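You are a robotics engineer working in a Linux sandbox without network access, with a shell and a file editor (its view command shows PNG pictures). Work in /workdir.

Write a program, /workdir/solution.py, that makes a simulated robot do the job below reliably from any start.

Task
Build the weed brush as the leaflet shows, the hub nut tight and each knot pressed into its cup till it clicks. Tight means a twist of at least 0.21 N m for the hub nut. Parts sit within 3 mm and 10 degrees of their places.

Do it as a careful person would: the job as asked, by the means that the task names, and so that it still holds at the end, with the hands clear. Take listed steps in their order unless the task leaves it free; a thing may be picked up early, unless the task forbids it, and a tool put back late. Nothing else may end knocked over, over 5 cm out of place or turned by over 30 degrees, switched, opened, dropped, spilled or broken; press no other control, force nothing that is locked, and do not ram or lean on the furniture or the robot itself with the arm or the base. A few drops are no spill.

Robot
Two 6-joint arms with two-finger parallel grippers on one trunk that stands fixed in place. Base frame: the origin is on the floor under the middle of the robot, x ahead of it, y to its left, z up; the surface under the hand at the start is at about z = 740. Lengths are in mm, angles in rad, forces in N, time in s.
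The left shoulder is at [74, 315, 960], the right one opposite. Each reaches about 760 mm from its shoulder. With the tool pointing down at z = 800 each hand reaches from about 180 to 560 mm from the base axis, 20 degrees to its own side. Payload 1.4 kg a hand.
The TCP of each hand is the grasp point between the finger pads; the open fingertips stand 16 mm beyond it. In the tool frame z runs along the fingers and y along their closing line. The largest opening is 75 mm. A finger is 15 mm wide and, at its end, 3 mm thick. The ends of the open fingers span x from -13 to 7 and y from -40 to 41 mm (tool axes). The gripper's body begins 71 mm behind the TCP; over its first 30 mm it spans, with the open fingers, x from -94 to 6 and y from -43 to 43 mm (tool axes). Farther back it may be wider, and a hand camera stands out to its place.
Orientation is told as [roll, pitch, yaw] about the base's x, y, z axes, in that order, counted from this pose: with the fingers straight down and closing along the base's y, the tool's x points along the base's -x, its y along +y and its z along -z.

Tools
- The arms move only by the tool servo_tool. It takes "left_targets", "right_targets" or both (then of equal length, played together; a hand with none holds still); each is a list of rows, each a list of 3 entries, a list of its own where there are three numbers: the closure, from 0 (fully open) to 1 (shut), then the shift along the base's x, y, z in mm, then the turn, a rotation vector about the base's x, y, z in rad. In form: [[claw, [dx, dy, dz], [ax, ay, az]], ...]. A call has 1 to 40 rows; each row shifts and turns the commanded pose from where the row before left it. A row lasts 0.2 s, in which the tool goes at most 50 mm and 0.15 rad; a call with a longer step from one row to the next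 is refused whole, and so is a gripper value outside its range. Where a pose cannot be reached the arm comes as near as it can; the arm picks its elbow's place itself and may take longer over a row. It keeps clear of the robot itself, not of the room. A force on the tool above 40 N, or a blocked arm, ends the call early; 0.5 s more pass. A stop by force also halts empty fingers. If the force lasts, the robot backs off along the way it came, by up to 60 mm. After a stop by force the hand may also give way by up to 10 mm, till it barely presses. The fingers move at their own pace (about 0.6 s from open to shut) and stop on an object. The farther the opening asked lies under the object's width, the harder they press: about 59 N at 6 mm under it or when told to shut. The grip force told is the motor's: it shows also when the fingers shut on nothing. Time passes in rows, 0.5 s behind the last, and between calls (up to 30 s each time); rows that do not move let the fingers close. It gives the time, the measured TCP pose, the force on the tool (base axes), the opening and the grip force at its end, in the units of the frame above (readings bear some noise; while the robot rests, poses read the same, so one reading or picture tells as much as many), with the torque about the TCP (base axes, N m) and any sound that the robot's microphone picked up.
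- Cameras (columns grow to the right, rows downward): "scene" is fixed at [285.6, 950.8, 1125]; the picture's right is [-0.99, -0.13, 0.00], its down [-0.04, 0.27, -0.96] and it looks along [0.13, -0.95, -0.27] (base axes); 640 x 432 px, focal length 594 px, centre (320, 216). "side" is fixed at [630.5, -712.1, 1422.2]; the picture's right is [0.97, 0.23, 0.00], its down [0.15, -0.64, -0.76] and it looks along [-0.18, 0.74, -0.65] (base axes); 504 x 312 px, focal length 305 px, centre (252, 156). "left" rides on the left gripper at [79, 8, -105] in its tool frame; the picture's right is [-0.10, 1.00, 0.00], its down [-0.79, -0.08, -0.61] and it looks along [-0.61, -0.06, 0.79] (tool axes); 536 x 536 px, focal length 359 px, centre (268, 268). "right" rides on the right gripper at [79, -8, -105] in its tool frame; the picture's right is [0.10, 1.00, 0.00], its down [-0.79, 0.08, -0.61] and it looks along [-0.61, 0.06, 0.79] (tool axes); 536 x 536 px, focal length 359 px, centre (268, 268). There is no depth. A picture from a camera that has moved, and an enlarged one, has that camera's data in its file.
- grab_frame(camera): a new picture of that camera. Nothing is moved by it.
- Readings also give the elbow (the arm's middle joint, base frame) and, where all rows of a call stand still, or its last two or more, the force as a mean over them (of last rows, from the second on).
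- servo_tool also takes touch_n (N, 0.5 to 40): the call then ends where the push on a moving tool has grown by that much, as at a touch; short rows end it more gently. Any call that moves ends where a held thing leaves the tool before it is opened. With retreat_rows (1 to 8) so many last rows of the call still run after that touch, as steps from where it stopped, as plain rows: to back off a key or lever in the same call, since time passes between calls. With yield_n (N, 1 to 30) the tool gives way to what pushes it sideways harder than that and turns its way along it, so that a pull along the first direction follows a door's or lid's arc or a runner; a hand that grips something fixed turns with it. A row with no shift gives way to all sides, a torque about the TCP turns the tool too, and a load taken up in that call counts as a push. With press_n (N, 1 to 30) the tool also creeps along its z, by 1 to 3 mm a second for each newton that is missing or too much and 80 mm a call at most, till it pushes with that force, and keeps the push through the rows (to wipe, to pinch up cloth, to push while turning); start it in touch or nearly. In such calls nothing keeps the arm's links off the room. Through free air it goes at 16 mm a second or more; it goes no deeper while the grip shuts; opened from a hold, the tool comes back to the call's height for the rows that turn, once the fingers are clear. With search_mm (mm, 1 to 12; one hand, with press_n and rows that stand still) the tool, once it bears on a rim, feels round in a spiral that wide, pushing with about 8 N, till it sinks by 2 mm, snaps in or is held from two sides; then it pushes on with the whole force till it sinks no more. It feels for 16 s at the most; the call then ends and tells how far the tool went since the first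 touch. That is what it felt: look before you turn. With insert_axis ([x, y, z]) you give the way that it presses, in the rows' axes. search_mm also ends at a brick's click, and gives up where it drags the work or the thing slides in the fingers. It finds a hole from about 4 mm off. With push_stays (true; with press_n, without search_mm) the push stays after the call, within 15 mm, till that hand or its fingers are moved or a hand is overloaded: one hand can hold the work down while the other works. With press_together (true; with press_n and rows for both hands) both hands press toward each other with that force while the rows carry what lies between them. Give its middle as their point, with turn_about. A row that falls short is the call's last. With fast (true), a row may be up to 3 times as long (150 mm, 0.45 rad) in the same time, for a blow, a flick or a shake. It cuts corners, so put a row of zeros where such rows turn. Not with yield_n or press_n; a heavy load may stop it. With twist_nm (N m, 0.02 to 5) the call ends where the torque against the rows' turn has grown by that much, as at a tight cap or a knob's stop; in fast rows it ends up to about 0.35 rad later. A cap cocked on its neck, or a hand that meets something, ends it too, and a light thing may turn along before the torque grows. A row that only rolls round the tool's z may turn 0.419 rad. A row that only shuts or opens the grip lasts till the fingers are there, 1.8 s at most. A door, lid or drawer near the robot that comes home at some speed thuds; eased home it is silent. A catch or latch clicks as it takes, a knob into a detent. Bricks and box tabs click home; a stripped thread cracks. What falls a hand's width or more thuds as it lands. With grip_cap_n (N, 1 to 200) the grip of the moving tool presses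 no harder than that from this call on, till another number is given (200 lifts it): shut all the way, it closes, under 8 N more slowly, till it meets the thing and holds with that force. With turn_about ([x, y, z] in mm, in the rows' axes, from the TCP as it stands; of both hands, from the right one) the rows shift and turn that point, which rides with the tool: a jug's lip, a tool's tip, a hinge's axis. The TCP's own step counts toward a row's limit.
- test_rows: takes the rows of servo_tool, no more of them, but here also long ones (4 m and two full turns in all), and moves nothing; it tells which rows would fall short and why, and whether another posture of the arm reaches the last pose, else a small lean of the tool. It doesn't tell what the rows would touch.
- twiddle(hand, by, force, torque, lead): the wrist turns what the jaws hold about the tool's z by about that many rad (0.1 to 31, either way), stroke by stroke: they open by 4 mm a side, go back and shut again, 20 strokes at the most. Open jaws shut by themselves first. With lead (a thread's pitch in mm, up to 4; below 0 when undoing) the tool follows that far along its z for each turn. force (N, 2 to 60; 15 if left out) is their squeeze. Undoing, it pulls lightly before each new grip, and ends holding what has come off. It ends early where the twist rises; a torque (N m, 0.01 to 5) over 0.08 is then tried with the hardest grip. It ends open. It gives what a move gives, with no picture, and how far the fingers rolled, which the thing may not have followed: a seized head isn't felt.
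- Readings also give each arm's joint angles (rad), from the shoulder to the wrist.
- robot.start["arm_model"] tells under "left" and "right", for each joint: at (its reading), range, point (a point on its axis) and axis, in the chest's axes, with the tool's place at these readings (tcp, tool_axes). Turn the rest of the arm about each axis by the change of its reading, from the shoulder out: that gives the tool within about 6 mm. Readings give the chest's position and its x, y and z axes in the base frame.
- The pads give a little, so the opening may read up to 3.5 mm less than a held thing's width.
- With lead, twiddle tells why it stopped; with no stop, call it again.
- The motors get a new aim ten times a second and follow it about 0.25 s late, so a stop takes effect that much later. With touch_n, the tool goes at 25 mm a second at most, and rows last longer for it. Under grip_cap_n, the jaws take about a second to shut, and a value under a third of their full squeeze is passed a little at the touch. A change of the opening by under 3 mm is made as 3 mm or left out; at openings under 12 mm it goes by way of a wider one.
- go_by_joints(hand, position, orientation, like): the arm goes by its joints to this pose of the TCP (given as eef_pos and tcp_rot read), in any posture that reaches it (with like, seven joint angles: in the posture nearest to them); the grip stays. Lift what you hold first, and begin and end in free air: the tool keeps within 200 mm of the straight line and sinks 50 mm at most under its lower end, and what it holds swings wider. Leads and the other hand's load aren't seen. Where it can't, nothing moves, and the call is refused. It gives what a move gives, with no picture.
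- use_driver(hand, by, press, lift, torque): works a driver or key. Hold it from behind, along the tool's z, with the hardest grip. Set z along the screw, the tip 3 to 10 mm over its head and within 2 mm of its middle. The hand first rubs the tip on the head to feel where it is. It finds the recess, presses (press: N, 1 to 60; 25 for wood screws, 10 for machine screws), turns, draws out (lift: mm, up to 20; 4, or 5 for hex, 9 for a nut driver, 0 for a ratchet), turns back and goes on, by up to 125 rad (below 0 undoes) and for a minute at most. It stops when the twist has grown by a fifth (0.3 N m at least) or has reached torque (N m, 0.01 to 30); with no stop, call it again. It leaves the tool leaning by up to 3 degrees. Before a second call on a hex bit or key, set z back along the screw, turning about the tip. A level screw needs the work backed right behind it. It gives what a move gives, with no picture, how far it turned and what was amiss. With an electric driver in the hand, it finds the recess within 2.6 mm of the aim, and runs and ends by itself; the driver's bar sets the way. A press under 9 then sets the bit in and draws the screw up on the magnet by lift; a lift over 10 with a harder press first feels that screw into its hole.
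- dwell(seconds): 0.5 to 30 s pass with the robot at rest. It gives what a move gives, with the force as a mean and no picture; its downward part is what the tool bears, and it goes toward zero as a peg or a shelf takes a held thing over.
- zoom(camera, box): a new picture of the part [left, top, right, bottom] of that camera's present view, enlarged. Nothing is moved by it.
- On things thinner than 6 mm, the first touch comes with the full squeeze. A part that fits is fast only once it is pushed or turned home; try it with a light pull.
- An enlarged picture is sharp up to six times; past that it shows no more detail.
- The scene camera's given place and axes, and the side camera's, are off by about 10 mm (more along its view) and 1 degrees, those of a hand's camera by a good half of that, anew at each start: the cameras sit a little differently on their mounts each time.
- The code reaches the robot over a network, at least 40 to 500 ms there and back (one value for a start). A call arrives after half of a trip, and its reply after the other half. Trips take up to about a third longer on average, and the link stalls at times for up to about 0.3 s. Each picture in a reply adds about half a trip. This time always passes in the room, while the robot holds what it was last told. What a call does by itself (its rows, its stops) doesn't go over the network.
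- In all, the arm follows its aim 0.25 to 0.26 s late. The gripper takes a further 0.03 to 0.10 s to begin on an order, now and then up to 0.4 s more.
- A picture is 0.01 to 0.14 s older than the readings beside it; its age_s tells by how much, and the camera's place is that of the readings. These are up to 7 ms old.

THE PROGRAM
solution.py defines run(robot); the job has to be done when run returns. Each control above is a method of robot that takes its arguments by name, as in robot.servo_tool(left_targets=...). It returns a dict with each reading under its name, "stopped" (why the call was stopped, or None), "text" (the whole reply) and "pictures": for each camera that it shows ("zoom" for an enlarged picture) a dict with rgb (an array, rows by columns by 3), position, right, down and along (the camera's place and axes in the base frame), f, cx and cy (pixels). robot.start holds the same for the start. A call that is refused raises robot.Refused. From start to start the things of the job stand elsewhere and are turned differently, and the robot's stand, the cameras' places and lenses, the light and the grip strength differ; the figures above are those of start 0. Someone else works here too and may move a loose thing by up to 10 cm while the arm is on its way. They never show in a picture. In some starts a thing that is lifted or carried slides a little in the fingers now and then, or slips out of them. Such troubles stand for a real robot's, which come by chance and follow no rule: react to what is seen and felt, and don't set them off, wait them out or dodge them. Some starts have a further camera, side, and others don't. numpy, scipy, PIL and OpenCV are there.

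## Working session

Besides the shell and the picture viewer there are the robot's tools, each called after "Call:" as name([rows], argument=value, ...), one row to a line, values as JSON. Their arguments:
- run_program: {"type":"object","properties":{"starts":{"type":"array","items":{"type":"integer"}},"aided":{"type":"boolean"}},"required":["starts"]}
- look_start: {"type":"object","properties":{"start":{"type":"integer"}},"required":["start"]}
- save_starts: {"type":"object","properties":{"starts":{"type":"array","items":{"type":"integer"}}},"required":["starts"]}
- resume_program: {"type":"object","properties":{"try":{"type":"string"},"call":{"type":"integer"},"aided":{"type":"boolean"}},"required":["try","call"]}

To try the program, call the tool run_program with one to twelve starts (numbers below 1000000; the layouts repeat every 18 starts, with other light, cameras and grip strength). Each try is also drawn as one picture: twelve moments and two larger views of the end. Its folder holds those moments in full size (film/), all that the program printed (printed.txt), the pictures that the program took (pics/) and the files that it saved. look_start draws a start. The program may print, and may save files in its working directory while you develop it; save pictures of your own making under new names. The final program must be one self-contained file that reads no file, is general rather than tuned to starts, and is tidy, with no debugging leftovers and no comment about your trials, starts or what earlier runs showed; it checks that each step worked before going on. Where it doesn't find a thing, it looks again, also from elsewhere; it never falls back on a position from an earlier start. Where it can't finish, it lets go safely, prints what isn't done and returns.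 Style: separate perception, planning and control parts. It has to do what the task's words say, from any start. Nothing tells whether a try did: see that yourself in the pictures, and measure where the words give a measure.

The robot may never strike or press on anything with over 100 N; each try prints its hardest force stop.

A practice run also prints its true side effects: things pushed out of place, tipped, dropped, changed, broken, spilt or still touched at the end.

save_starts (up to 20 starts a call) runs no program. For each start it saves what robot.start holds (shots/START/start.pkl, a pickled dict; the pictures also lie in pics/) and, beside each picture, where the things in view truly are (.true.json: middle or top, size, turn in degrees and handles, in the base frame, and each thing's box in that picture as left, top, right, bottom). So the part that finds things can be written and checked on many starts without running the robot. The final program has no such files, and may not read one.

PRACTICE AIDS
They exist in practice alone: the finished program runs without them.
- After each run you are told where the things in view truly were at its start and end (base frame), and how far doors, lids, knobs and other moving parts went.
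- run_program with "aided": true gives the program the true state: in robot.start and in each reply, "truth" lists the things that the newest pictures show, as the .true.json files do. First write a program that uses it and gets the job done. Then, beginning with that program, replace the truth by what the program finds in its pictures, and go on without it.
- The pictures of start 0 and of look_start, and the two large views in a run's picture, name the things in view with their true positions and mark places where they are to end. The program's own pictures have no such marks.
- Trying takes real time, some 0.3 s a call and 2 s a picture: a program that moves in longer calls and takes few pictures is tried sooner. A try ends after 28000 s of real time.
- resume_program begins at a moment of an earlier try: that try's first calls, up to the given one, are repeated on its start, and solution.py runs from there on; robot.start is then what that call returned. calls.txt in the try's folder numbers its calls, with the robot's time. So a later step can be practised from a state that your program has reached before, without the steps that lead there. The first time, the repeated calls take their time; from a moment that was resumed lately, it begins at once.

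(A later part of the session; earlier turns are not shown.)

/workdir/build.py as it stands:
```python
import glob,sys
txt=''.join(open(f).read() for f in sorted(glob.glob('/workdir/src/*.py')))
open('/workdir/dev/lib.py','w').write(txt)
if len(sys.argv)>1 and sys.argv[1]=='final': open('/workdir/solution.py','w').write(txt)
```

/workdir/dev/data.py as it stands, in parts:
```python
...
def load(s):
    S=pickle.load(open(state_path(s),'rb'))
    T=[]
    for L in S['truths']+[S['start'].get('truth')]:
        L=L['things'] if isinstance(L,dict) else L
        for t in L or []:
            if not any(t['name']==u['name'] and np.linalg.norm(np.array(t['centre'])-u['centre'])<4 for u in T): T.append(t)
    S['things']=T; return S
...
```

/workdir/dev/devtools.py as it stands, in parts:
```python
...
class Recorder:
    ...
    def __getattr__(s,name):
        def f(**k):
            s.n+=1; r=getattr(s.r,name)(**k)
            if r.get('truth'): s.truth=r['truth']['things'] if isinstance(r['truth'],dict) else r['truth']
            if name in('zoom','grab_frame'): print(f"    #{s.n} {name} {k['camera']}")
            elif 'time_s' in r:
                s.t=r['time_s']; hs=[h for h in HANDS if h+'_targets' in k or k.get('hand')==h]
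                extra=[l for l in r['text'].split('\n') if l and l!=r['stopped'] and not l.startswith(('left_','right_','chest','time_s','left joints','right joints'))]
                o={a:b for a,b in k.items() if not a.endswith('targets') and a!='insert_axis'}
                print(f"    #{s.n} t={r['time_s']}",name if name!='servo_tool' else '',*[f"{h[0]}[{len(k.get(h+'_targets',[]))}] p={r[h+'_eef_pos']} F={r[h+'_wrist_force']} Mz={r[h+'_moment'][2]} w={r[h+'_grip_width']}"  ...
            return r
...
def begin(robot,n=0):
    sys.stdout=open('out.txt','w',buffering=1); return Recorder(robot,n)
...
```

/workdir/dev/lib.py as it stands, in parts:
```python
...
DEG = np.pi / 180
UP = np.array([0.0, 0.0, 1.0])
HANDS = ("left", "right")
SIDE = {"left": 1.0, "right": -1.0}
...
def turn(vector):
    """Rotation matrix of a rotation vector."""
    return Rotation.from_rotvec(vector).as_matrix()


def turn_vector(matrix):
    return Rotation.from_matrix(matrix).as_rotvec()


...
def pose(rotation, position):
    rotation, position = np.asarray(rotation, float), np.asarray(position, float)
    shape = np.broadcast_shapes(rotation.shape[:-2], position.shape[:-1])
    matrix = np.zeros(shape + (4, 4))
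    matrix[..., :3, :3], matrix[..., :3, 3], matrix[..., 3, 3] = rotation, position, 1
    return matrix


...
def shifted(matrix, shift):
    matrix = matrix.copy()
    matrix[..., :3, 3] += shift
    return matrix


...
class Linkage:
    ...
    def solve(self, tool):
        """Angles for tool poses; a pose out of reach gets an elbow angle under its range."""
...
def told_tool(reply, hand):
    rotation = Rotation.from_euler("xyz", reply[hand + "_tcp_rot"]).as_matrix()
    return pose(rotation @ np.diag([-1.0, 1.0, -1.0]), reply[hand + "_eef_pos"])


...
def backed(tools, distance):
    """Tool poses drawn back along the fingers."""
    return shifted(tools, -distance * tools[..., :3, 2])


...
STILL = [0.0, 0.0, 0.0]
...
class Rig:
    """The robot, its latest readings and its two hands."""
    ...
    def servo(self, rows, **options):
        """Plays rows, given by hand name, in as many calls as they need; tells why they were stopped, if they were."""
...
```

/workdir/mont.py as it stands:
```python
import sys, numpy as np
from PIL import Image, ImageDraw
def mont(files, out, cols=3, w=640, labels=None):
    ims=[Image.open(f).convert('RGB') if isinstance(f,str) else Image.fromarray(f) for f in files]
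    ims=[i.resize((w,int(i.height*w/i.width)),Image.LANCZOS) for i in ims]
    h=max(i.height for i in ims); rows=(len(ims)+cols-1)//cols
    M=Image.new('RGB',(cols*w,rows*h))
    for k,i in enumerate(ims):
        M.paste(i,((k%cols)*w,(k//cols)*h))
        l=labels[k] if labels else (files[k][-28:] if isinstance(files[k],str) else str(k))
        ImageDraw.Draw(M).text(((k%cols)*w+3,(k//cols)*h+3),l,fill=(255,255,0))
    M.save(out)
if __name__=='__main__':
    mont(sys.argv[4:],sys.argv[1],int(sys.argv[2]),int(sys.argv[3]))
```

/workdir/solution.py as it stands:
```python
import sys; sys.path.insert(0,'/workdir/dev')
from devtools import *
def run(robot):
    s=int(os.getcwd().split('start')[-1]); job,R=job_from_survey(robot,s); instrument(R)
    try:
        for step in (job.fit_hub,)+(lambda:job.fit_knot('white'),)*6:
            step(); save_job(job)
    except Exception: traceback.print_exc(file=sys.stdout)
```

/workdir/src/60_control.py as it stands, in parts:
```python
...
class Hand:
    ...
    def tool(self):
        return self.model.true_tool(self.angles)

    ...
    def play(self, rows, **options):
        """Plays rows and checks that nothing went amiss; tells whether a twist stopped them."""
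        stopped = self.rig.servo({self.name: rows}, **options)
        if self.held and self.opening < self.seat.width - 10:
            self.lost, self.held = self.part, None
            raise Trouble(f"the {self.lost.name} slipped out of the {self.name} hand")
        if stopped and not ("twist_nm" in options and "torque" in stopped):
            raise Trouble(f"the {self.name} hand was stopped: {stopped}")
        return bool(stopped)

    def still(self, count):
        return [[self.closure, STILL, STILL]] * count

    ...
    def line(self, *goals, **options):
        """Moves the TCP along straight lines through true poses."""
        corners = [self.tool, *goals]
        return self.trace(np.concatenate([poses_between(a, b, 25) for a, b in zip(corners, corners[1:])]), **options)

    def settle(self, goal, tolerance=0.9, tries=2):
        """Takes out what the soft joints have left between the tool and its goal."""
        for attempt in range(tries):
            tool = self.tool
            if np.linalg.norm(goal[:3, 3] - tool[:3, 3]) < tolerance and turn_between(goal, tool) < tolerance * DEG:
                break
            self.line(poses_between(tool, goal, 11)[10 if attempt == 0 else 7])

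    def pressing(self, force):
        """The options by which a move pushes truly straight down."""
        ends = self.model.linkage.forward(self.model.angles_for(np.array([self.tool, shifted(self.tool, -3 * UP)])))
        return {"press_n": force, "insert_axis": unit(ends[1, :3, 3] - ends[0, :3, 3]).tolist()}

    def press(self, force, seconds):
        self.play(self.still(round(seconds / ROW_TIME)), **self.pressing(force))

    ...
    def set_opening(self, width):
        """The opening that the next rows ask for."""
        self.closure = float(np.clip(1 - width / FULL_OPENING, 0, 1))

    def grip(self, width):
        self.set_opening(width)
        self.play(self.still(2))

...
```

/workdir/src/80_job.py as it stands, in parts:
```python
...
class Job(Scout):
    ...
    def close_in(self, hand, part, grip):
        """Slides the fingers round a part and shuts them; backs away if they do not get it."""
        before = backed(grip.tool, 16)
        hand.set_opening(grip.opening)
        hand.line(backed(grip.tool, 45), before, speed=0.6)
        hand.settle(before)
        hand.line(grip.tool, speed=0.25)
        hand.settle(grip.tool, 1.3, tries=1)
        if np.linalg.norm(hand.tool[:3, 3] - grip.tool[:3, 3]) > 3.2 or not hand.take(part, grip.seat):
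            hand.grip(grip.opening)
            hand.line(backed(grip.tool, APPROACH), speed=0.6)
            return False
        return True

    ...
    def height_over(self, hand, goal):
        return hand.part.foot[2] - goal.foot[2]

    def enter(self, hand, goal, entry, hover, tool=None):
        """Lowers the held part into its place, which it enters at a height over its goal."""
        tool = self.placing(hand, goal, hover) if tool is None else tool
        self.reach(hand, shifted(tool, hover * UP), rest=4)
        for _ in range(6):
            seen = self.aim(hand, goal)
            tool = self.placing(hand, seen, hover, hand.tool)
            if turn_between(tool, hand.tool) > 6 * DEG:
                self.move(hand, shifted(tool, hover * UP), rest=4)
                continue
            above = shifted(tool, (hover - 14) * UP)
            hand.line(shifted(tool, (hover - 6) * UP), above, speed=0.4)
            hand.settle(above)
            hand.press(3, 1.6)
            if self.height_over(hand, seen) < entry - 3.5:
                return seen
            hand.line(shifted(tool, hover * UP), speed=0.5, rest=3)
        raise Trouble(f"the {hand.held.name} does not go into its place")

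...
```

```bash
cd /workdir && python3 - <<'E'
p='dev/devtools.py'; s=open(p).read()
s=s.replace("            if name in('zoom','grab_frame'): print","""            with open('calls.pkl','ab') as o: pickle.dump((s.n,name,k,{a:b for a,b in r.items() if a not in('pictures','text','arm_model')}),o)
            if name in('zoom','grab_frame'): print""")
s+='''def calls_of(run):
    out=[]
    with open(f'/workdir/runs/{run}/calls.pkl','rb') as f:
        try:
            while True: out.append(pickle.load(f))
        except EOFError: return out
'''
open(p,'w').write(s)
p='src/80_job.py'; s=open(p).read()
s=s.replace('''            above = shifted(tool, (hover - 14) * UP)
            hand.line(shifted(tool, (hover - 6) * UP), above, speed=0.4)
            hand.settle(above)
            hand.press(3, 1.6)
            if self.height_over(hand, seen) < entry - 3.5:
                return seen
''','''            hand.line(shifted(tool, (hover - 8) * UP), speed=0.3)
            hand.line(shifted(tool, (hover - 14) * UP), speed=0.2)
            hand.press(3, 1.6)
            if self.height_over(hand, seen) < entry - 3.5:
                return seen
            hand.play(hand.still(5), search_mm=5, **hand.pressing(8))
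            if self.height_over(hand, seen) < entry - 3.5:
                return seen
''')
s=s.replace('''        before = backed(grip.tool, 16)
        hand.set_opening(grip.opening)
        hand.line(backed(grip.tool, 45), before, speed=0.6)
        hand.settle(before)
        hand.line(grip.tool, speed=0.25)
        hand.settle(grip.tool, 1.3, tries=1)
''','''        hand.set_opening(grip.opening)
        hand.line(backed(grip.tool, 45), backed(grip.tool, 28), speed=0.5)
        hand.line(backed(grip.tool, 18), speed=0.25)
        hand.line(grip.tool, speed=0.25)
        print("  off", hand.tool[:3, 3] - grip.tool[:3, 3])
''')
open(p,'w').write(s)
p='src/60_control.py'; s=open(p).read()
s=s.replace('''        if stopped and not ("twist_nm" in options and "torque" in stopped):''','''        if stopped and not ("twist_nm" in options and "torque" in stopped or "search_mm" in options):''')
open(p,'w').write(s)
E
python3 build.py; cat tmp/dry.txt | tail -n +7 | cut -c1-600
```

```text
25 sim 772 calls 381 cpu 42 left [2, 3, 4, 12, 13] [('white', 'the left hand did not get hold of the white knot', ['fit_knot']), ('white', 'the left hand did not get hold of the white knot', ['fit_knot']), ('white', 'the left hand did not get hold of the white knot', ['fit_knot']), ('brown', 'the hands find no way to meet', ['fit_knot']), ('black', 'the hands find no way to meet', ['fit_knot'])]
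26 sim 921 calls 444 cpu 56 left [3, 14] [('brown', 'the right hand did not get hold of the brown knot', ['fit_knot'])]
```

Call:
resume_program(try="019_start18", call=77, aided=true)

```text
start 18: the program ran to its end; ended at 211 s after 28 calls; force stops 0; side effects: none; picture: runs/022_start18/film.png
truly, at the start (base frame, mm): drive hub middle [348.0, 200.0, 756.0], turned -76.0 degrees; hub nut middle [595.0, -333.0, 759.0], turned -157.0 degrees; white knot middle [600.0, 222.0, 758.0], turned -6.0 degrees; white knot middle [470.0, 224.0, 779.0], turned 92.0 degrees; white knot middle [410.0, 337.0, 779.0], turned -90.0 degrees; white knot middle [580.0, -171.0, 758.0], turned 67.0 degrees; white knot middle [410.0, -221.0, 779.0], turned -90.0 degrees; white knot middle [619.0, -129.0, 758.0], turned -7.0 degrees; brown knot middle [552.0, 180.0, 758.0], turned 50.0 degrees; brown knot middle [591.0, 357.0, 758.0], turned -131.0 degrees; brown knot middle [470.0, 337.0, 779.0], turned -90.0 degrees; brown knot middle [470.0, -165.0, 779.0], turned -90.0 degrees; brown knot middle [569.0, -217.0, 758.0], turned 179.0 degrees; brown knot middle [353.0, -330.0, 758.0], turned -70.0 degrees; black knot middle [530.0, 225.0, 779.0], turned -90.0 degrees; black knot middle [530.0, 281.0, 779.0], turned -90.0 degrees
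truly, at the end (base frame, mm): drive hub middle [505.0, 30.0, 766.0], turned -30.0 degrees; hub nut middle [595.0, -333.0, 759.0], turned -157.0 degrees; white knot middle [600.0, 222.0, 758.0], turned -6.0 degrees; white knot middle [470.0, 224.0, 779.0], turned 92.0 degrees; white knot middle [410.0, 337.0, 779.0], turned -90.0 degrees; white knot middle [580.0, -171.0, 758.0], turned 67.0 degrees; white knot middle [410.0, -221.0, 779.0], turned -90.0 degrees; white knot middle [619.0, -129.0, 758.0], turned -7.0 degrees; brown knot middle [552.0, 180.0, 758.0], turned 50.0 degrees; brown knot middle [591.0, 357.0, 758.0], turned -131.0 degrees; brown knot middle [470.0, 337.0, 779.0], turned -90.0 degrees; brown knot middle [470.0, -165.0, 779.0], turned -90.0 degrees; brown knot middle [569.0, -217.0, 758.0], turned 179.0 degrees; brown knot middle [353.0, -330.0, 758.0], turned -70.0 degrees; black knot middle [530.0, 225.0, 779.0], turned -90.0 degrees; black knot middle [530.0, 281.0, 779.0], turned -90.0 degrees
```

```bash
cd /workdir; cut -c1-260 runs/022_start18/out.txt; cat tmp/dry.txt | tail -n +9 | cut -c1-500
```

```text
PICK left hub [348.86 199.88 756.5 ] [0. 0. 1.] seat 8.5 angle 10 open 56.0 cost 2.4
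    #78 t=162.4  l[13] p=[343.3, 241.0, 848.2] F=[0.4, -0.4, -0.1] Mz=-0.02 w=66.0   
    #79 zoom left
    #80 t=165.2  l[9] p=[334.2, 201.9, 831.4] F=[1.3, 0.6, -0.4] Mz=0.0 w=66.0   
    #81 zoom left
  seen hub [349.6  198.89 756.5 ] ax=[0. 0. 1.] tilt=0.0 corner=14.0 | ERR [ 0.8 -1.1  0.1] tilt=0 yaw=-76.0 drive hub q 0.86 open 56.0 cost 0.0
    #82 t=167.3  l[4] p=[342.1, 198.9, 794.9] F=[0.3, -0.6, 0.4] Mz=0.02 w=56.1   
    #83 t=168.5  l[3] p=[342.4, 199.3, 787.7] F=[-0.4, -0.5, 0.5] Mz=0.02 w=56.1   
    #84 t=170.0  l[4] p=[346.6, 197.1, 767.6] F=[0.7, 0.4, -0.1] Mz=-0.04 w=56.1   
  off [-0.23  0.08 -1.  ]
    #85 t=171.3  l[2] p=[346.9, 197.2, 767.6] F=[0.6, -0.7, 1.4] Mz=-0.01 w=42.6   
  take True 42.6 part in tool [-0.16 -0.21  9.01] [-0.17  0.   -0.98]
    #86 t=172.6  l[3] p=[348.9, 197.1, 784.5] F=[0.3, 0.2, 0.0] Mz=0.04 w=42.6   
ENTER left [506.21  30.49 758.5 ] lean 10
    #87 t=176.7  l[17] p=[502.9, 25.1, 824.9] F=[0.1, -0.8, -1.3] Mz=0.0 w=42.6   
    #88 zoom left
  inhand q 0.97 dfoot [ 1.96 -1.04 -1.03] dtop [ 1.37 -0.98 -1.05] hub [507.79  28.95 810.66] ax=[-0.04  0.01  1.  ] tilt=2.5 corner=59.5 | ERR [ 2.  -2.1 -0.7] tilt=0 yaw=-90.0 drive hub
  disc (array([-0.2 , -1.26,  0.42]), array([ 0.04, -0.18, -0.06]))
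    #89 t=180.7  l[14] p=[500.0, 22.1, 826.2] F=[1.0, -1.0, -1.2] Mz=0.01 w=42.6   
    #90 zoom left
  inhand q 0.95 dfoot [ 0.42 -0.25  0.21] dtop [0.23 0.14 0.2 ] hub [504.42  29.22 812.52] ax=[-0.03  0.02  1.  ] tilt=1.9 corner=0.3 | ERR [2.6 1.2 0.1] tilt=2 yaw=-30.0 drive hub
  disc (array([1.11, 0.46, 0.83]), array([ 0.05, -0.14,  0.13]))
    #91 t=182.7  l[4] p=[504.0, 22.7, 822.1] F=[2.5, -1.4, -0.8] Mz=-0.04 w=42.6   
    #92 t=184.1  l[3] p=[499.3, 24.3, 805.2] F=[-4.1, 2.6, -1.0] Mz=-0.01 w=42.6   
    #93 t=186.4  l[8] p=[500.2, 24.7, 792.7] F=[1.9, -0.3, 2.9] Mz=0.0 w=42.6 {'press_n': 3}  
  height 12.3 foot off [-2.51  1.46] axis [-0.02 -0.01  1.  ]
    #94 t=191.0  l[5] p=[503.1, 22.2, 780.8] F=[0.8, -0.2, -0.4] Mz=-0.01 w=42.6 {'search_mm': 5, 'press_n': 8} stopped in row 5 (left hand): it sank and bears again, or is held from two sides; the commanded pose is now the measured one ['the left tool went si
  height 0.3 foot off [ 0.64 -0.87] axis [-0.03 -0.01  1.  ]
    #95 t=193.2  l[8] p=[503.1, 22.2, 779.3] F=[-1.9, 1.6, 3.4] Mz=0.06 w=42.6 {'press_n': 6}  
    #96 t=195.5  l[8] p=[502.7, 21.4, 779.2] F=[-4.0, 3.0, 3.8] Mz=-0.04 w=42.6 {'press_n': 1}  
    #97 t=196.8  l[2] p=[504.2, 21.2, 778.5] F=[-1.1, 0.4, 1.9] Mz=0.01 w=53.7   
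    #98 t=198.1  l[3] p=[499.4, 20.3, 801.0] F=[3.0, -1.8, 0.8] Mz=-0.02 w=53.7   
SAVED job_98 t=198.1 cpu=22
PICK left white knot [471.18 224.32 779.5 ] [0. 0. 1.] seat 52.0 angle 20 open 36.5 cost 0.0
    #99 t=203.2  l[14] p=[447.8, 228.8, 868.8] F=[0.4, 0.0, 0.0] Mz=-0.01 w=46.8   
    #100 zoom left
  seen white knot [472.53 224.43 779.5 ] ax=[0. 0. 1.] tilt=0.0 | ERR [1.7 0.4 0.1] tilt=0 yaw=92.0 white knot q 0.58 open 36.5 cost 0.0
    #101 t=205.3  l[4] p=[458.2, 227.0, 835.3] F=[-1.1, 0.0, 0.8] Mz=0.02 w=36.6   
    #102 t=206.6  l[3] p=[464.9, 223.8, 827.3] F=[-1.7, -0.6, 1.5] Mz=-0.01 w=36.6   
    #103 t=208.3  l[4] p=[472.7, 222.7, 811.4] F=[1.5, -0.8, 0.4] Mz=0.03 w=36.6   
  off [ 3.04 -0.36  1.81]
    #104 t=209.3  l[2] p=[472.8, 222.8, 811.3] F=[0.3, 0.3, 0.3] Mz=-0.01 w=36.6   
    #105 t=211.0  l[5] p=[445.1, 229.8, 871.3] F=[0.7, 0.2, -0.4] Mz=-0.01 w=36.6   
Traceback (most recent call last):
  File "solution.py", line 7, in run
    step(); save_job(job)
    ~~~~^^
  File "solution.py", line 6, in <lambda>
    for step in (job.fit_hub,)+(lambda:job.fit_knot('white'),)*6:
                                       ~~~~~~~~~~~~^^^^^^^^^
  File "/workdir/dev/lib.py", line 2302, in fit_knot
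    hand = self.pick(errand.knot, errand.grip)
  File "/workdir/dev/lib.py", line 2198, in pick
    raise Trouble(f"the {hand.name} hand did not get hold of the {part.name}")
lib.Trouble: the left hand did not get hold of the white knot
27 sim 901 calls 433 cpu 51 left [11, 12, 14] [('brown', 'the left hand did not get hold of the brown knot', ['fit_knot']), ('brown', 'the right hand did not get hold of the brown knot', ['fit_knot']), ('black', 'the right hand did not get hold of the black knot', ['fit_knot'])]
28 sim 885 calls 428 cpu 30 left [12] [('brown', 'the hands find no way to meet', ['fit_knot'])]
29 sim 750 calls 367 cpu 40 left [4, 14] [('white', 'the left hand finds no clear way', ['fit_knot', 'pick', 'inspect', 'reach']), ('brown', 'the left hand did not get hold of the brown knot', ['fit_knot'])]
```

```bash
cd /workdir && cat > tmp/trk.py <<'E'
import sys; sys.path.insert(0,'/workdir/dev')
from data import *
run=sys.argv[1]; s=int(run.split('start')[1]); S=load(s); C=calls_of(run)
prev={}
for n,name,k,r in C:
    if name!='servo_tool': continue
    for h in HANDS:
        L=S['models'][h].linkage; T=told_tool(r,h); q=L.solve(T)
        rows=k.get(h+'_targets')
        if rows and h in prev and 'press_n' not in k:
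            P=prev[h].copy(); Q=[L.solve(P)]
            for c,d,a in rows: P=pose(turn(a)@P[:3,:3],P[:3,3]+d); Q.append(L.solve(P))
            print(n,h[0],len(rows),'q',(q/DEG).round(0),'cmd',((Q[-1]-Q[0])/DEG).round(2),'last',((Q[-1]-Q[max(len(Q)-3,0)])/DEG).round(1),'err',((q-Q[-1])/DEG).round(2),'dx',(T[:3,3]-P[:3,3]).round(1))
        prev[h]=T
E
./py tmp/trk.py 022_start18
```

```text
80 l 9 q [-20.  13. 125.  31.  -1.  -0.] cmd [-18.35  -4.61   7.   -11.03 -23.87 -19.7 ] last [0. 0. 0. 0. 0. 0.] err [ 0.09  0.39  0.64 -0.63  0.77  0.48] dx [-2.8 -0.5 -4.2]
82 l 4 q [-20.  20. 126.  23.  -2.  -1.] cmd [-0.27  7.47  0.77 -7.42 -0.6  -0.47] last [-0.   2.5  0.5 -3.1  0.  -0. ] err [-0.07 -0.35  0.   -0.11 -0.17 -0.26] dx [ 1.4 -0.6  1.7]
83 l 3 q [-20.  21. 126.  22.  -2.  -1.] cmd [ 0.2   1.57  0.31 -2.06  0.19  0.61] last [ 0.1  1.   0.2 -1.3  0.1  0.2] err [-0.21 -0.27 -0.02  0.64 -0.29 -0.23] dx [-1.8  0.2  1.4]
84 l 4 q [-20.  25. 127.  17.  -2.  -1.] cmd [ 0.04  3.75  0.26 -4.37  0.24 -0.52] last [ 0.   1.5  0.1 -1.7  0.1 -0.1] err [-0.08  0.18  0.04 -0.19 -0.23 -0.02] dx [-0.   0.3 -1. ]
85 l 2 q [-20.  25. 127.  17.  -2.  -1.] cmd [0. 0. 0. 0. 0. 0.] last [0. 0. 0. 0. 0. 0.] err [ 0.07  0.04 -0.06  0.02  0.07  0.07] dx [0.3 0.1 0. ]
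86 l 3 q [-20.  23. 125.  21.  -2.  -1.] cmd [ 0.04 -3.48 -1.36  4.03  0.02  0.16] last [ 0.  -1.8 -0.7  2.4  0.   0.1] err [ 0.07  0.82  0.11 -0.3  -0.01 -0.05] dx [-1.8  1.1 -4.5]
87 l 17 q [-32.  67.  36.  66.  -1.   1.] cmd [-12.04  45.37 -90.93  46.04   0.6    2.21] last [0. 0. 0. 0. 0. 0.] err [ 0.16 -0.93  1.2  -1.19  0.31  0.25] dx [ 2.4 -0.6  2.8]
89 l 14 q [-31.  66.  38.  69.  -8. -58.] cmd [  1.48  -2.82   3.92   2.47  -7.73 -59.09] last [0. 0. 0. 0. 0. 0.] err [-0.15  1.44 -1.67  1.19  0.26  0.07] dx [-2.2 -1.1 -5.1]
91 l 4 q [-31.  68.  34.  71.  -9. -57.] cmd [ 0.01  3.72 -5.    2.38 -0.79  0.55] last [ 0.   1.2 -1.8  0.9 -0.3  0.1] err [ 0.08 -1.57  1.69 -1.09  0.25 -0.24] dx [ 1.4 -1.   6.4]
92 l 3 q [-31.  68.  37.  69.  -9. -57.] cmd [-0.23  0.74  0.83 -0.69 -0.25 -0.48] last [-0.1  0.5  0.3 -0.3 -0.2 -0.3] err [-0.    0.03  1.46 -0.92 -0.12  0.42] dx [-2.1  1.8 -6.7]
97 l 2 q [-31.  69.  42.  62.  -9. -58.] cmd [0. 0. 0. 0. 0. 0.] last [0. 0. 0. 0. 0. 0.] err [ 0.12 -0.04  0.26 -0.6   0.17  0.12] dx [ 1.5 -0.2 -0.7]
98 l 3 q [-31.  67.  42.  65.  -9. -58.] cmd [-0.39 -3.03 -1.97  4.24 -0.02 -0.39] last [-0.2 -1.5 -1.2  2.7 -0.  -0.3] err [ 0.05  0.8   1.22 -0.96  0.02 -0.05] dx [ -2.8   2.2 -12.4]
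99 l 14 q [-11.  21. 105.  32.  -0.   3.] cmd [ 20.72 -45.36  64.48 -32.95   8.96  61.84] last [0. 0. 0. 0. 0. 0.] err [-0.21  0.05 -0.76  0.43  0.06 -0.44] dx [ 2.2 -2.4  3. ]
101 l 4 q [-11.  27. 106.  27.   0.   4.] cmd [-0.12  5.83  0.07 -5.76  0.16 -0.29] last [-0.2  2.2 -0.  -2.2 -0.1 -0.3] err [ 0.23 -0.52  0.54 -0.03  0.08  0.5 ] dx [-1.8  2.1  1. ]
102 l 3 q [-11.  28. 105.  25.   0.   3.] cmd [-0.14  1.89 -0.91 -1.52 -0.04 -0.38] last [-0.1  1.2 -0.4 -1.  -0.  -0.2] err [-0.08 -0.16  0.45 -0.43  0.03 -0.05] dx [-0.8 -0.6 -0.6]
103 l 4 q [-11.  32. 104.  23.   0.   4.] cmd [-0.01  3.19 -0.52 -2.22 -0.06  0.35] last [-0.   1.3 -0.2 -0.8 -0.   0.1] err [ 0.07  0.28 -0.94  0.55  0.19  0.04] dx [ 3.1 -0.6  1.9]
104 l 2 q [-11.  32. 104.  23.   0.   4.] cmd [0. 0. 0. 0. 0. 0.] last [0. 0. 0. 0. 0. 0.] err [ 0.06  0.03 -0.03  0.    0.09 -0.05] dx [ 0.1  0.1 -0.1]
105 l 5 q [-11.  21. 106.  33.  -0.   4.] cmd [  0.34 -11.26   1.06  10.03  -0.18   0.13] last [ 0.1 -2.7 -0.4  2.9 -0.   0. ] err [-0.23 -0.02  0.67 -0.22 -0.13 -0.12] dx [-3.2 -0.7 -3. ]
```

```bash
cd /workdir && cat tmp/dry.txt | tail -n +12 | cut -c1-420; cat > solution.py <<'E'
import sys; sys.path.insert(0,'/workdir/dev')
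from devtools import *
def run(robot):
    R=begin(robot); rig=Rig(R); H=rig.hands
    for q in ([-11,30,104,24,0,0],[-15,55,60,50,0,0]):
        rig.servo({n:h.rows(np.linspace(h.angles,(np.array(q)*[SIDE[n],1,1,1,1,1]-[0,12,0,0,0,0])*DEG,25)) for n,h in H.items()})
        def go(d,n=1,rest=0): rig.servo({h:[[0,[x/n for x in d],STILL]]*n+[[0,STILL,STILL]]*rest for h in H})
        for _ in range(7): go([0,0,-3],2)
        for _ in range(7): go([0,0,-0.05])
        for _ in range(3): go([0,0,0])
        for _ in range(5): go([0,0,-3],6)
        for _ in range(5): go([0,0,3],2)
        for _ in range(5): go([-2,0,0],2)
        for _ in range(5): go([2,0,0],2,3)
E
cat > tmp/trk2.py <<'E'
import sys; sys.path.insert(0,'/workdir/dev')
from data import *
S=load(18)
for run in sys.argv[1:]:
  C=calls_of(run)
  for h in HANDS:
    print(run,h); L=S['models'][h].linkage; cmd=None
    for n,name,k,r in C:
        rows=k[h+'_targets']; T=told_tool(r,h)
        if len(rows)>6 or cmd is None: cmd=T.copy(); print(' q',(L.solve(T)/DEG).round()); continue
        d=np.sum([x[1] for x in rows],0); cmd=shifted(cmd,d)
        print('  ',d,len(rows),(T[:3,3]-cmd[:3,3]).round(1),(turn_vector(T[:3,:3]@cmd[:3,:3].T)/DEG).round(2),((L.solve(T)-L.solve(cmd))/DEG).round(2))
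E
```

```text
30 sim 841 calls 409 cpu 50 left [2, 3, 12] [('white', 'the left hand finds no clear way', ['fit_knot', 'hand_over']), ('white', 'the right hand did not get hold of the white knot', ['fit_knot']), ('brown', 'the hands find no way to meet', ['fit_knot'])]
31 sim 903 calls 448 cpu 41 left [3, 11] [('white', 'the left hand did not get hold of the white knot', ['fit_knot']), ('black', 'the hands find no way to meet', ['fit_knot'])]
```

Call:
run_program(starts=[18,21,25])

```text
start 18: the program ran to its end; ended at 94 s after 76 calls; force stops 0; side effects: none; picture: runs/023_start18/film.png
truly, at the start (base frame, mm): drive hub middle [348.0, 200.0, 756.0], turned -76.0 degrees; hub nut middle [595.0, -333.0, 759.0], turned -157.0 degrees; white knot middle [600.0, 222.0, 758.0], turned -6.0 degrees; white knot middle [470.0, 224.0, 779.0], turned 92.0 degrees; white knot middle [410.0, 337.0, 779.0], turned -90.0 degrees; white knot middle [580.0, -171.0, 758.0], turned 67.0 degrees; white knot middle [410.0, -221.0, 779.0], turned -90.0 degrees; white knot middle [619.0, -129.0, 758.0], turned -7.0 degrees; brown knot middle [552.0, 180.0, 758.0], turned 50.0 degrees; brown knot middle [591.0, 357.0, 758.0], turned -131.0 degrees; brown knot middle [470.0, 337.0, 779.0], turned -90.0 degrees; brown knot middle [470.0, -165.0, 779.0], turned -90.0 degrees; brown knot middle [569.0, -217.0, 758.0], turned 179.0 degrees; brown knot middle [353.0, -330.0, 758.0], turned -70.0 degrees; black knot middle [530.0, 225.0, 779.0], turned -90.0 degrees; black knot middle [530.0, 281.0, 779.0], turned -90.0 degrees
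truly, at the end (base frame, mm): drive hub middle [348.0, 200.0, 756.0], turned -76.0 degrees; hub nut middle [595.0, -333.0, 759.0], turned -157.0 degrees; white knot middle [600.0, 222.0, 758.0], turned -6.0 degrees; white knot middle [470.0, 224.0, 779.0], turned 92.0 degrees; white knot middle [410.0, 337.0, 779.0], turned -90.0 degrees; white knot middle [580.0, -171.0, 758.0], turned 67.0 degrees; white knot middle [410.0, -221.0, 779.0], turned -90.0 degrees; white knot middle [619.0, -129.0, 758.0], turned -7.0 degrees; brown knot middle [552.0, 180.0, 758.0], turned 50.0 degrees; brown knot middle [591.0, 357.0, 758.0], turned -131.0 degrees; brown knot middle [470.0, 337.0, 779.0], turned -90.0 degrees; brown knot middle [470.0, -165.0, 779.0], turned -90.0 degrees; brown knot middle [569.0, -217.0, 758.0], turned 179.0 degrees; brown knot middle [353.0, -330.0, 758.0], turned -70.0 degrees; black knot middle [530.0, 225.0, 779.0], turned -90.0 degrees; black knot middle [530.0, 281.0, 779.0], turned -90.0 degrees

start 21: the program ran to its end; ended at 89 s after 76 calls; force stops 0; side effects: none; picture: runs/023_start21/film.png
truly, at the start (base frame, mm): drive hub middle [433.0, 404.0, 756.0], turned -123.0 degrees; hub nut middle [356.0, -261.0, 759.0], turned 12.0 degrees; white knot middle [410.0, 225.0, 779.0], turned -90.0 degrees; white knot middle [368.0, 267.0, 758.0], turned -163.0 degrees; white knot middle [410.0, 337.0, 779.0], turned -90.0 degrees; white knot middle [586.0, -231.0, 758.0], turned 4.0 degrees; white knot middle [410.0, -221.0, 779.0], turned -90.0 degrees; white knot middle [591.0, -282.0, 758.0], turned -31.0 degrees; brown knot middle [470.0, 197.0, 758.0], turned 77.0 degrees; brown knot middle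 [470.0, 281.0, 779.0], turned -90.0 degrees; brown knot middle [519.0, 371.0, 758.0], turned 59.0 degrees; brown knot middle [449.0, -117.0, 758.0], turned 93.0 degrees; brown knot middle [572.0, -162.0, 758.0], turned 150.0 degrees; brown knot middle [531.0, -351.0, 758.0], turned -173.0 degrees; black knot middle [579.0, 177.0, 758.0], turned 124.0 degrees; black knot middle [530.0, 281.0, 779.0], turned -90.0 degrees
truly, at the end (base frame, mm): drive hub middle [433.0, 404.0, 756.0], turned -123.0 degrees; hub nut middle [356.0, -261.0, 759.0], turned 12.0 degrees; white knot middle [410.0, 225.0, 779.0], turned -90.0 degrees; white knot middle [368.0, 267.0, 758.0], turned -163.0 degrees; white knot middle [410.0, 337.0, 779.0], turned -90.0 degrees; white knot middle [586.0, -231.0, 758.0], turned 4.0 degrees; white knot middle [410.0, -221.0, 779.0], turned -90.0 degrees; white knot middle [591.0, -282.0, 758.0], turned -31.0 degrees; brown knot middle [470.0, 197.0, 758.0], turned 77.0 degrees; brown knot middle [470.0, 281.0, 779.0], turned -90.0 degrees; brown knot middle [519.0, 371.0, 758.0], turned 59.0 degrees; brown knot middle [449.0, -117.0, 758.0], turned 93.0 degrees; brown knot middle [572.0, -162.0, 758.0], turned 150.0 degrees; brown knot middle [531.0, -351.0, 758.0], turned -173.0 degrees; black knot middle [579.0, 177.0, 758.0], turned 124.0 degrees; black knot middle [530.0, 281.0, 779.0], turned -90.0 degrees

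start 25: the program ran to its end; ended at 96 s after 76 calls; force stops 0; side effects: none; picture: runs/023_start25/film.png
truly, at the start (base frame, mm): drive hub middle [345.0, 230.0, 756.0], turned -66.0 degrees; hub nut middle [357.0, -105.0, 759.0], turned 8.0 degrees; white knot middle [410.0, 225.0, 779.0], turned -90.0 degrees; white knot middle [410.0, 281.0, 779.0], turned -90.0 degrees; white knot middle [385.0, 363.0, 758.0], turned 145.0 degrees; white knot middle [368.0, -175.0, 758.0], turned -176.0 degrees; white knot middle [410.0, -221.0, 779.0], turned -90.0 degrees; white knot middle [436.0, -342.0, 758.0], turned -51.0 degrees; brown knot middle [465.0, 183.0, 759.0], turned 144.0 degrees; brown knot middle [582.0, 324.0, 758.0], turned 31.0 degrees; brown knot middle [470.0, 337.0, 779.0], turned -90.0 degrees; brown knot middle [497.0, -130.0, 758.0], turned -96.0 degrees; brown knot middle [470.0, -221.0, 779.0], turned -90.0 degrees; brown knot middle [334.0, -54.0, 757.0], turned -173.0 degrees; black knot middle [586.0, 180.0, 758.0], turned -33.0 degrees; black knot middle [525.0, 183.0, 758.0], turned -40.0 degrees
truly, at the end (base frame, mm): drive hub middle [345.0, 230.0, 756.0], turned -66.0 degrees; hub nut middle [357.0, -105.0, 759.0], turned 8.0 degrees; white knot middle [410.0, 225.0, 779.0], turned -90.0 degrees; white knot middle [410.0, 281.0, 779.0], turned -90.0 degrees; white knot middle [385.0, 363.0, 758.0], turned 145.0 degrees; white knot middle [368.0, -175.0, 758.0], turned -176.0 degrees; white knot middle [410.0, -221.0, 779.0], turned -90.0 degrees; white knot middle [436.0, -342.0, 758.0], turned -51.0 degrees; brown knot middle [465.0, 183.0, 759.0], turned 144.0 degrees; brown knot middle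 [582.0, 324.0, 758.0], turned 31.0 degrees; brown knot middle [470.0, 337.0, 779.0], turned -90.0 degrees; brown knot middle [497.0, -130.0, 758.0], turned -96.0 degrees; brown knot middle [470.0, -221.0, 779.0], turned -90.0 degrees; brown knot middle [334.0, -54.0, 757.0], turned -173.0 degrees; black knot middle [586.0, 180.0, 758.0], turned -33.0 degrees; black knot middle [525.0, 183.0, 758.0], turned -40.0 degrees
```

```bash
cd /workdir && ./py tmp/trk2.py 023_start18 | head -78 | sed 's/  */ /g'
```

```text
023_start18 left
 q [-11. 18. 104. 24. -0. 0.]
 [ 0. 0. -3.] 2 [ 0.5 -0.2 1.9] [-0.04 -0.22 0. ] [-0.02 -0.18 -0.12 0.07 -0.01 -0.01]
 [ 0. 0. -3.] 2 [ 1.1 -0.1 0.1] [-0.07 -0.1 -0.03] [ 0.04 0.14 -0.17 -0.09 0.08 0.03]
 [ 0. 0. -3.] 2 [2.2 0.2 1.6] [-0.04 -0.22 0. ] [ 0.09 0.16 -0.51 0.12 0.05 0.08]
 [ 0. 0. -3.] 2 [ 2.4 -0.3 1.5] [-0.07 -0.34 0. ] [ 0.03 0.15 -0.42 -0.07 0.01 0.02]
 [ 0. 0. -3.] 2 [ 2.1 -0.1 1.9] [-0.07 -0.34 0. ] [ 0.05 0.04 -0.38 -0.01 0.03 0.04]
 [ 0. 0. -3.] 2 [1.8 0. 1.2] [-0.04 -0.22 0. ] [ 0.05 0.11 -0.35 0.01 0.03 0.04]
 [ 0. 0. -3.] 2 [ 1.5 -0.6 1.3] [-0.04 -0.22 0. ] [-0.04 0.06 -0.31 0.02 -0.03 -0.04]
 [ 0. 0. -0.05] 1 [1.7 0.9 1.4] [-0.04 -0.22 0.11] [ 0.16 0.04 -0.29 0.02 0.03 0.04]
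 [ 0. 0. -0.05] 1 [1. 0.1 0.6] [-0.02 -0.11 -0. ] [ 0.04 0.07 -0.19 0.01 0.02 0.04]
 [ 0. 0. -0.05] 1 [1. 0.1 0.6] [-0.02 -0.11 -0. ] [ 0.04 0.06 -0.2 0.02 0.02 0.04]
 [ 0. 0. -0.05] 1 [ 1.3 -0.7 0.5] [-0.04 -0.22 -0.06] [-0.06 0.09 -0.16 -0.17 0. 0. ]
 [ 0. 0. -0.05] 1 [ 1.2 -0.2 0.2] [-0.04 -0.22 0.06] [-0. 0.08 -0.07 -0.23 -0.03 -0.05]
 [ 0. 0. -0.05] 1 [1.3 0.5 0.2] [-0.04 -0.22 0.06] [ 0.1 0.07 -0.05 -0.25 0.03 0.04]
 [ 0. 0. -0.05] 1 [1.3 0.5 0.2] [-0.04 -0.22 0.06] [ 0.1 0.07 -0.06 -0.24 0.03 0.04]
 [0. 0. 0.] 1 [1.2 0.5 0.2] [-0.04 -0.22 0.06] [ 0.1 0.05 -0.03 -0.24 0.02 0.04]
 [0. 0. 0.] 1 [1.2 0.5 0.2] [-0.04 -0.22 0.06] [ 0.1 0.05 -0.03 -0.24 0.02 0.04]
 [0. 0. 0.] 1 [1.2 0.5 0.1] [-0.04 -0.22 0.06] [ 0.1 0.06 -0.02 -0.27 0.02 0.04]
 [ 0. 0. -3.] 6 [ 2. -0.8 1.9] [-0.06 -0.28 -0.06] [-0.05 0.07 -0.46 0.1 0. 0. ]
 [ 0. 0. -3.] 6 [ 2.1 -0.5 1.2] [-0.08 -0.39 -0.06] [-0. 0.07 -0.23 -0.23 0.03 0.04]
 [ 0. 0. -3.] 6 [ 2.4 -0.5 0. ] [-0.04 -0.22 -0.06] [ 0. 0.34 -0.39 -0.18 0.03 0.05]
 [ 0. 0. -3.] 6 [ 2. -0.1 0.5] [ 0. -0.23 -0.03] [ 0.03 0.2 -0.32 -0.11 -0.01 0.07]
 [ 0. 0. -3.] 6 [2.8 0.2 0.3] [ 0.04 -0.3 -0.05] [ 0.08 0.32 -0.42 -0.19 -0.01 0.16]
 [0. 0. 3.] 2 [ 1.4 0.5 -3. ] [ 0.1 0.04 -0.05] [ 0.08 0.57 -0.08 -0.43 -0.01 0.16]
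 [0. 0. 3.] 2 [ 0.5 0. -5.3] [0.15 0.26 0.01] [-0.03 0.76 0.12 -0.6 -0.1 0.03]
 [0. 0. 3.] 2 [-0.2 0.2 -5.7] [0.18 0.43 0.01] [-0.02 0.76 0.16 -0.46 -0.09 0.03]
 [0. 0. 3.] 2 [ 0.9 0.8 -5.4] [0.15 0.26 0.06] [ 0.09 0.8 0.09 -0.61 -0.06 0.08]
 [0. 0. 3.] 2 [-0.7 0.3 -5.4] [0.15 0.26 0.01] [-0.02 0.5 0.51 -0.73 -0.09 0.03]
 [-2. 0. 0.] 2 [ 1. 0.5 -4.4] [0.13 0.15 0.01] [ 0.06 0.67 0.09 -0.58 -0.05 0.1 ]
 [-2. 0. 0.] 2 [ 2.5 1. -3.3] [ 0.1 0.04 -0.05] [ 0.19 0.77 -0.28 -0.44 0.05 0.25]
 [-2. 0. 0.] 2 [ 1.6 0.2 -2.9] [ 0.12 0.09 -0.11] [ 0.05 0.63 -0.2 -0.32 0.01 0.19]
 [-2. 0. 0.] 2 [ 1.2 0.6 -3. ] [ 0.13 0.15 -0.17] [ 0.11 0.58 -0.13 -0.28 0.07 0.28]
 [-2. 0. 0.] 2 [ 0.5 0.2 -3.6] [ 0.06 0.28 -0.11] [ 0.06 0.59 -0.03 -0.27 0.1 0.15]
 [2. 0. 0.] 5 [-0.6 0. -3. ] [ 0.02 0.11 -0.11] [-0. 0.22 0.39 -0.49 0.06 0.09]
 [2. 0. 0.] 5 [-0.4 -0.2 -2.2] [-0. 0. -0.06] [-0.03 0.12 0.37 -0.49 0.01 0.02]
 [2. 0. 0.] 5 [ 0.7 -0.6 -1.8] [-0.04 -0.22 -0.06] [-0.06 0.17 0.3 -0.7 -0. -0. ]
 [2. 0. 0.] 5 [-0.3 0. -1.2] [-0.04 -0.22 0.06] [-0.02 -0.1 0.52 -0.65 -0.04 -0.06]
 [2. 0. 0.] 5 [ 1. -0.4 -1. ] [-0.04 -0.22 0.06] [-0.04 0.15 0.13 -0.5 -0.05 -0.08]
 q [-15. 43. 60. 50. 0. 0.]
 [ 0. 0. -3.] 2 [ 0.5 -0.6 1. ] [0. 0. 0.] [-0.05 0.19 -0.56 0.37 -0.02 -0.05]
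 [ 0. 0. -3.] 2 [-0.4 0. 1.1] [ 0.06 0.22 -0. ] [-0.01 0.16 -0.59 0.66 -0.01 -0.01]
 [ 0. 0. -3.] 2 [ 0.2 -0.3 1.1] [0.03 0.11 0.11] [-0.04 0.21 -0.64 0.55 -0.07 -0.13]
 [ 0. 0. -3.] 2 [ 0.5 -0.7 1.5] [0. 0. 0.] [-0.06 0.18 -0.65 0.47 -0.03 -0.06]
 [ 0. 0. -3.] 2 [-0.3 -1.5 0.1] [0.03 0.11 0.06] [-0.18 0.16 -0.33 0.28 -0.11 -0.21]
 [ 0. 0. -3.] 2 [-0.1 -0.9 0.1] [0.06 0.22 0.06] [-0.11 0.3 -0.6 0.53 -0.08 -0.15]
 [ 0. 0. -3.] 2 [-0.1 -0.5 -0.3] [0.06 0.22 0.11] [-0.07 0.27 -0.46 0.42 -0.08 -0.16]
 [ 0. 0. -0.05] 1 [ 0.1 -0.2 -0.2] [-0.04 0.25 0.06] [ 0.01 0.3 -0.53 0.46 0.07 -0.09]
 [ 0. 0. -0.05] 1 [ 0.3 -0.7 -0. ] [0.03 0.11 0.06] [-0.08 0.26 -0.48 0.33 -0.06 -0.12]
 [ 0. 0. -0.05] 1 [ 0.3 -0.7 -0.1] [0.03 0.11 0.06] [-0.08 0.26 -0.47 0.32 -0.06 -0.12]
 [ 0. 0. -0.05] 1 [ 0.2 -0.7 -0. ] [0.03 0.11 0.06] [-0.08 0.23 -0.43 0.31 -0.06 -0.12]
 [ 0. 0. -0.05] 1 [-0.2 -1. -0.2] [0.06 0.22 0.06] [-0.12 0.28 -0.51 0.46 -0.08 -0.16]
 [ 0. 0. -0.05] 1 [-0.2 -0.4 -0.5] [0.06 0.22 0.06] [-0.06 0.24 -0.36 0.35 -0.05 -0.1 ]
 [ 0. 0. -0.05] 1 [-0.2 -0.4 -0.5] [0.06 0.22 0.06] [-0.06 0.24 -0.37 0.36 -0.05 -0.1 ]
 [0. 0. 0.] 1 [-0.2 -0.4 -0.5] [0.06 0.22 0.06] [-0.06 0.24 -0.37 0.36 -0.05 -0.1 ]
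 [0. 0. 0.] 1 [-0.1 -0.2 -0.8] [0.06 0.22 0.06] [-0.03 0.26 -0.34 0.31 -0.04 -0.08]
 [0. 0. 0.] 1 [-0.1 -0.2 -0.8] [0.06 0.22 0.06] [-0.03 0.26 -0.34 0.31 -0.04 -0.08]
 [ 0. 0. -3.] 6 [-0.4 -1.1 -0.5] [0.06 0.22 0.06] [-0.14 0.23 -0.37 0.36 -0.09 -0.18]
 [ 0. 0. -3.] 6 [ 0.2 -1.1 2. ] [0. 0. 0.] [-0.12 0.09 -0.61 0.53 -0.05 -0.11]
 [ 0. 0. -3.] 6 [ 0.3 -1.1 1.1] [0. 0. 0.] [-0.12 0.13 -0.48 0.35 -0.05 -0.1 ]
 [ 0. 0. -3.] 6 [-0.3 -0.6 -0.6] [ 0.06 0.22 -0. ] [-0.08 0.22 -0.33 0.33 -0.04 -0.07]
 [ 0. 0. -3.] 6 [ 0.5 -1.2 1.5] [-0.01 -0.06 0.06] [-0.13 0.1 -0.52 0.36 -0.08 -0.16]
 [0. 0. 3.] 2 [ 0.1 -0.7 -0.7] [0.01 0.06 0.06] [-0.08 0.16 -0.14 0.04 -0.06 -0.12]
 [0. 0. 3.] 2 [-0.4 -0.9 -2. ] [ 0.06 0.22 -0. ] [-0.11 0.26 -0.06 0.04 -0.05 -0.1 ]
 [0. 0. 3.] 2 [-0.2 -0.8 -1.9] [ 0.06 0.22 -0. ] [-0.1 0.3 -0.16 0.09 -0.05 -0.09]
 [0. 0. 3.] 2 [ 0. -0.9 -2.6] [ 0.06 0.22 -0. ] [-0.1 0.37 -0.13 -0.02 -0.05 -0.09]
 [0. 0. 3.] 2 [-0.1 -1.1 -2.2] [ 0.01 0.41 -0.05] [-0.09 0.54 -0.56 0.42 0.07 -0.08]
 [-2. 0. 0.] 2 [-1.5 -0.1 -4.9] [ 0.1 0.75 -0.05] [-0.02 0.53 -0.01 0.23 0.1 -0.02]
 [-2. 0. 0.] 2 [-0.9 -0.2 -3.9] [0.21 0.77 0.06] [-0.06 0.74 -0.6 0.67 -0.05 -0.1 ]
 [-2. 0. 0.] 2 [ 0.1 0.1 -4.9] [0.21 0.77 0.06] [ 0.01 1. -0.82 0.62 -0.02 -0.04]
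 [-2. 0. 0.] 2 [-0.7 0.1 -4.5] [ 0.19 0.9 -0.08] [ 0.01 0.9 -0.76 0.78 0.09 0.06]
 [-2. 0. 0.] 2 [-0.3 0.2 -5.2] [ 0.19 0.9 -0.08] [ 0.04 1.01 -0.78 0.69 0.1 0.09]
 [2. 0. 0.] 5 [-2.2 0.6 -5.4] [ 0.19 0.9 -0.08] [0.02 0.5 0.12 0.3 0.09 0.07]
 [2. 0. 0.] 5 [-2. 0.5 -2.4] [ 0.04 0.52 -0.05] [0.04 0.05 0.3 0.16 0.13 0.03]
 [2. 0. 0.] 5 [-1. -0.4 -0.6] [-0.04 0.25 -0.05] [-0.04 0.03 0.02 0.19 0.1 -0.03]
 [2. 0. 0.] 5 [-0.8 -0.9 -0.7] [-0.04 0.25 -0.05] [-0.09 0.12 -0.12 0.23 0.07 -0.08]
 [2. 0. 0.] 5 [-0.3 -0.9 -0.1] [-0.07 0.14 -0.05] [-0.07 0.11 -0.22 0.22 0.08 -0.06]
023_start18 right
```

```bash
cd /workdir && cat > tmp/trk3.py <<'E'
import sys; sys.path.insert(0,'/workdir/dev')
from data import *
S=load(18)
for run in sys.argv[1:]:
  C=calls_of(run)
  for h in HANDS:
    L=S['models'][h].linkage; cmd=told_tool(C[0][3],h); segs=[]
    for n,name,k,r in C:
        rows=k[h+'_targets']; T=told_tool(r,h)
        if len(rows)>6: cmd=T.copy(); segs.append([]); continue
        d=np.sum([x[1] for x in rows],0); cmd=shifted(cmd,d); segs[-1].append((d,T[:3,3]-cmd[:3,3],(L.solve(T)-L.solve(cmd))/DEG))
    for sg in segs:
        if len(sg)<30: continue
        E=np.array([x[1] for x in sg]); Q=np.array([x[2] for x in sg])
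        dn=np.r_[2:7,17:22]; up=np.r_[24:27]; xm=np.r_[29:32]; xp=np.r_[34:37]
        print(run,h[0],'sd down',E[dn].std(0).round(2),'sd tiny',E[7:14].std(0).round(2),'up-down',(E[up].mean(0)-E[dn].mean(0)).round(1),(Q[up].mean(0)-Q[dn].mean(0)).round(2)[1:4],'xp-xm',(E[xp].mean(0)-E[xm].mean(0)).round(1),(Q[xp].mean(0)-Q[xm].mean(0)).round(2)[1:4])
E
./py tmp/trk3.py 023_start18 023_start21 023_start25; tail -n +14 tmp/dry.txt | cut -c1-700
```

```text
023_start18 l sd down [0.34 0.33 0.61] sd tiny [0.22 0.49 0.37] up-down [-2.1  0.7 -6.6] [ 0.54  0.64 -0.55] xp-xm [-0.6 -0.7  1.8] [-0.53  0.43 -0.33]
023_start18 l sd down [0.32 0.35 0.9 ] sd tiny [0.22 0.25 0.19] up-down [-0.1 -0.  -2.8] [ 0.22  0.22 -0.26] xp-xm [-0.4 -0.9  4.4] [-0.88  0.68 -0.49]
023_start18 r sd down [0.45 0.32 0.57] sd tiny [0.38 0.35 0.47] up-down [-0.9 -0.9 -6.6] [ 0.86  0.12 -0.21] xp-xm [-1.8  0.9  2.3] [-0.82  0.73 -0.37]
023_start18 r sd down [0.81 0.64 1.31] sd tiny [0.41 0.14 1.35] up-down [-0.7  0.8 -5.2] [ 0.22  0.74 -0.75] xp-xm [-0.   0.8  4.9] [-0.92  0.66 -0.55]
023_start21 l sd down [0.32 0.28 0.63] sd tiny [0.05 0.03 0.07] up-down [-1.3  0.5 -6.4] [ 0.65  0.42 -0.48] xp-xm [-0.5 -0.8  3. ] [-0.61  0.25 -0.07]
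023_start21 l sd down [0.37 0.42 0.73] sd tiny [0.03 0.   0.05] up-down [-0.2  0.2 -5. ] [ 0.37  0.41 -0.47] xp-xm [-0.6 -0.8  4.5] [-0.81  0.51 -0.27]
023_start21 r sd down [0.36 0.4  0.5 ] sd tiny [0.05 0.   0.05] up-down [-1.3 -0.4 -6.7] [ 0.68  0.46 -0.58] xp-xm [-0.7  0.8  2.1] [-0.55  0.38 -0.23]
023_start21 r sd down [0.25 0.24 0.69] sd tiny [0.1  0.14 0.15] up-down [-0.2  0.2 -3.9] [ 0.3   0.3  -0.37] xp-xm [-0.2  0.7  5.1] [-0.92  0.61 -0.41]
023_start25 l sd down [0.31 0.68 0.43] sd tiny [0.   0.14 0.07] up-down [-1.1  0.7 -6.1] [ 0.6   0.48 -0.6 ] xp-xm [-0.2 -0.5  2.2] [-0.54  0.41 -0.38]
023_start25 l sd down [0.3  0.26 0.75] sd tiny [0.27 0.15 0.95] up-down [ 0.1  0.6 -3.7] [ 0.25  0.37 -0.46] xp-xm [-0.2 -0.3  4.8] [-0.91  0.64 -0.46]
023_start25 r sd down [0.22 0.47 0.73] sd tiny [0.16 0.15 0.22] up-down [-1.3 -0.3 -6.3] [ 0.67  0.36 -0.41] xp-xm [-0.9  0.   2.5] [-0.68  0.48 -0.24]
023_start25 r sd down [0.52 0.34 1.23] sd tiny [0.24 0.05 0.14] up-down [-0.1  0.3 -4. ] [ 0.3   0.33 -0.42] xp-xm [0.8 1.2 5.3] [-0.62  0.04 -0.17]
32 sim 884 calls 430 cpu 43 left [2, 4] [('white', 'the left hand did not get hold of the white knot', ['fit_knot']), ('white', 'the left hand did not get hold of the white knot', ['fit_knot'])]
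33 sim 984 calls 467 cpu 48 left [] []
34 sim 866 calls 426 cpu 25 left [1] [('white', 'the hands find no way to meet', ['fit_knot'])]
35 sim 897 calls 425 cpu 42 left [] []
```

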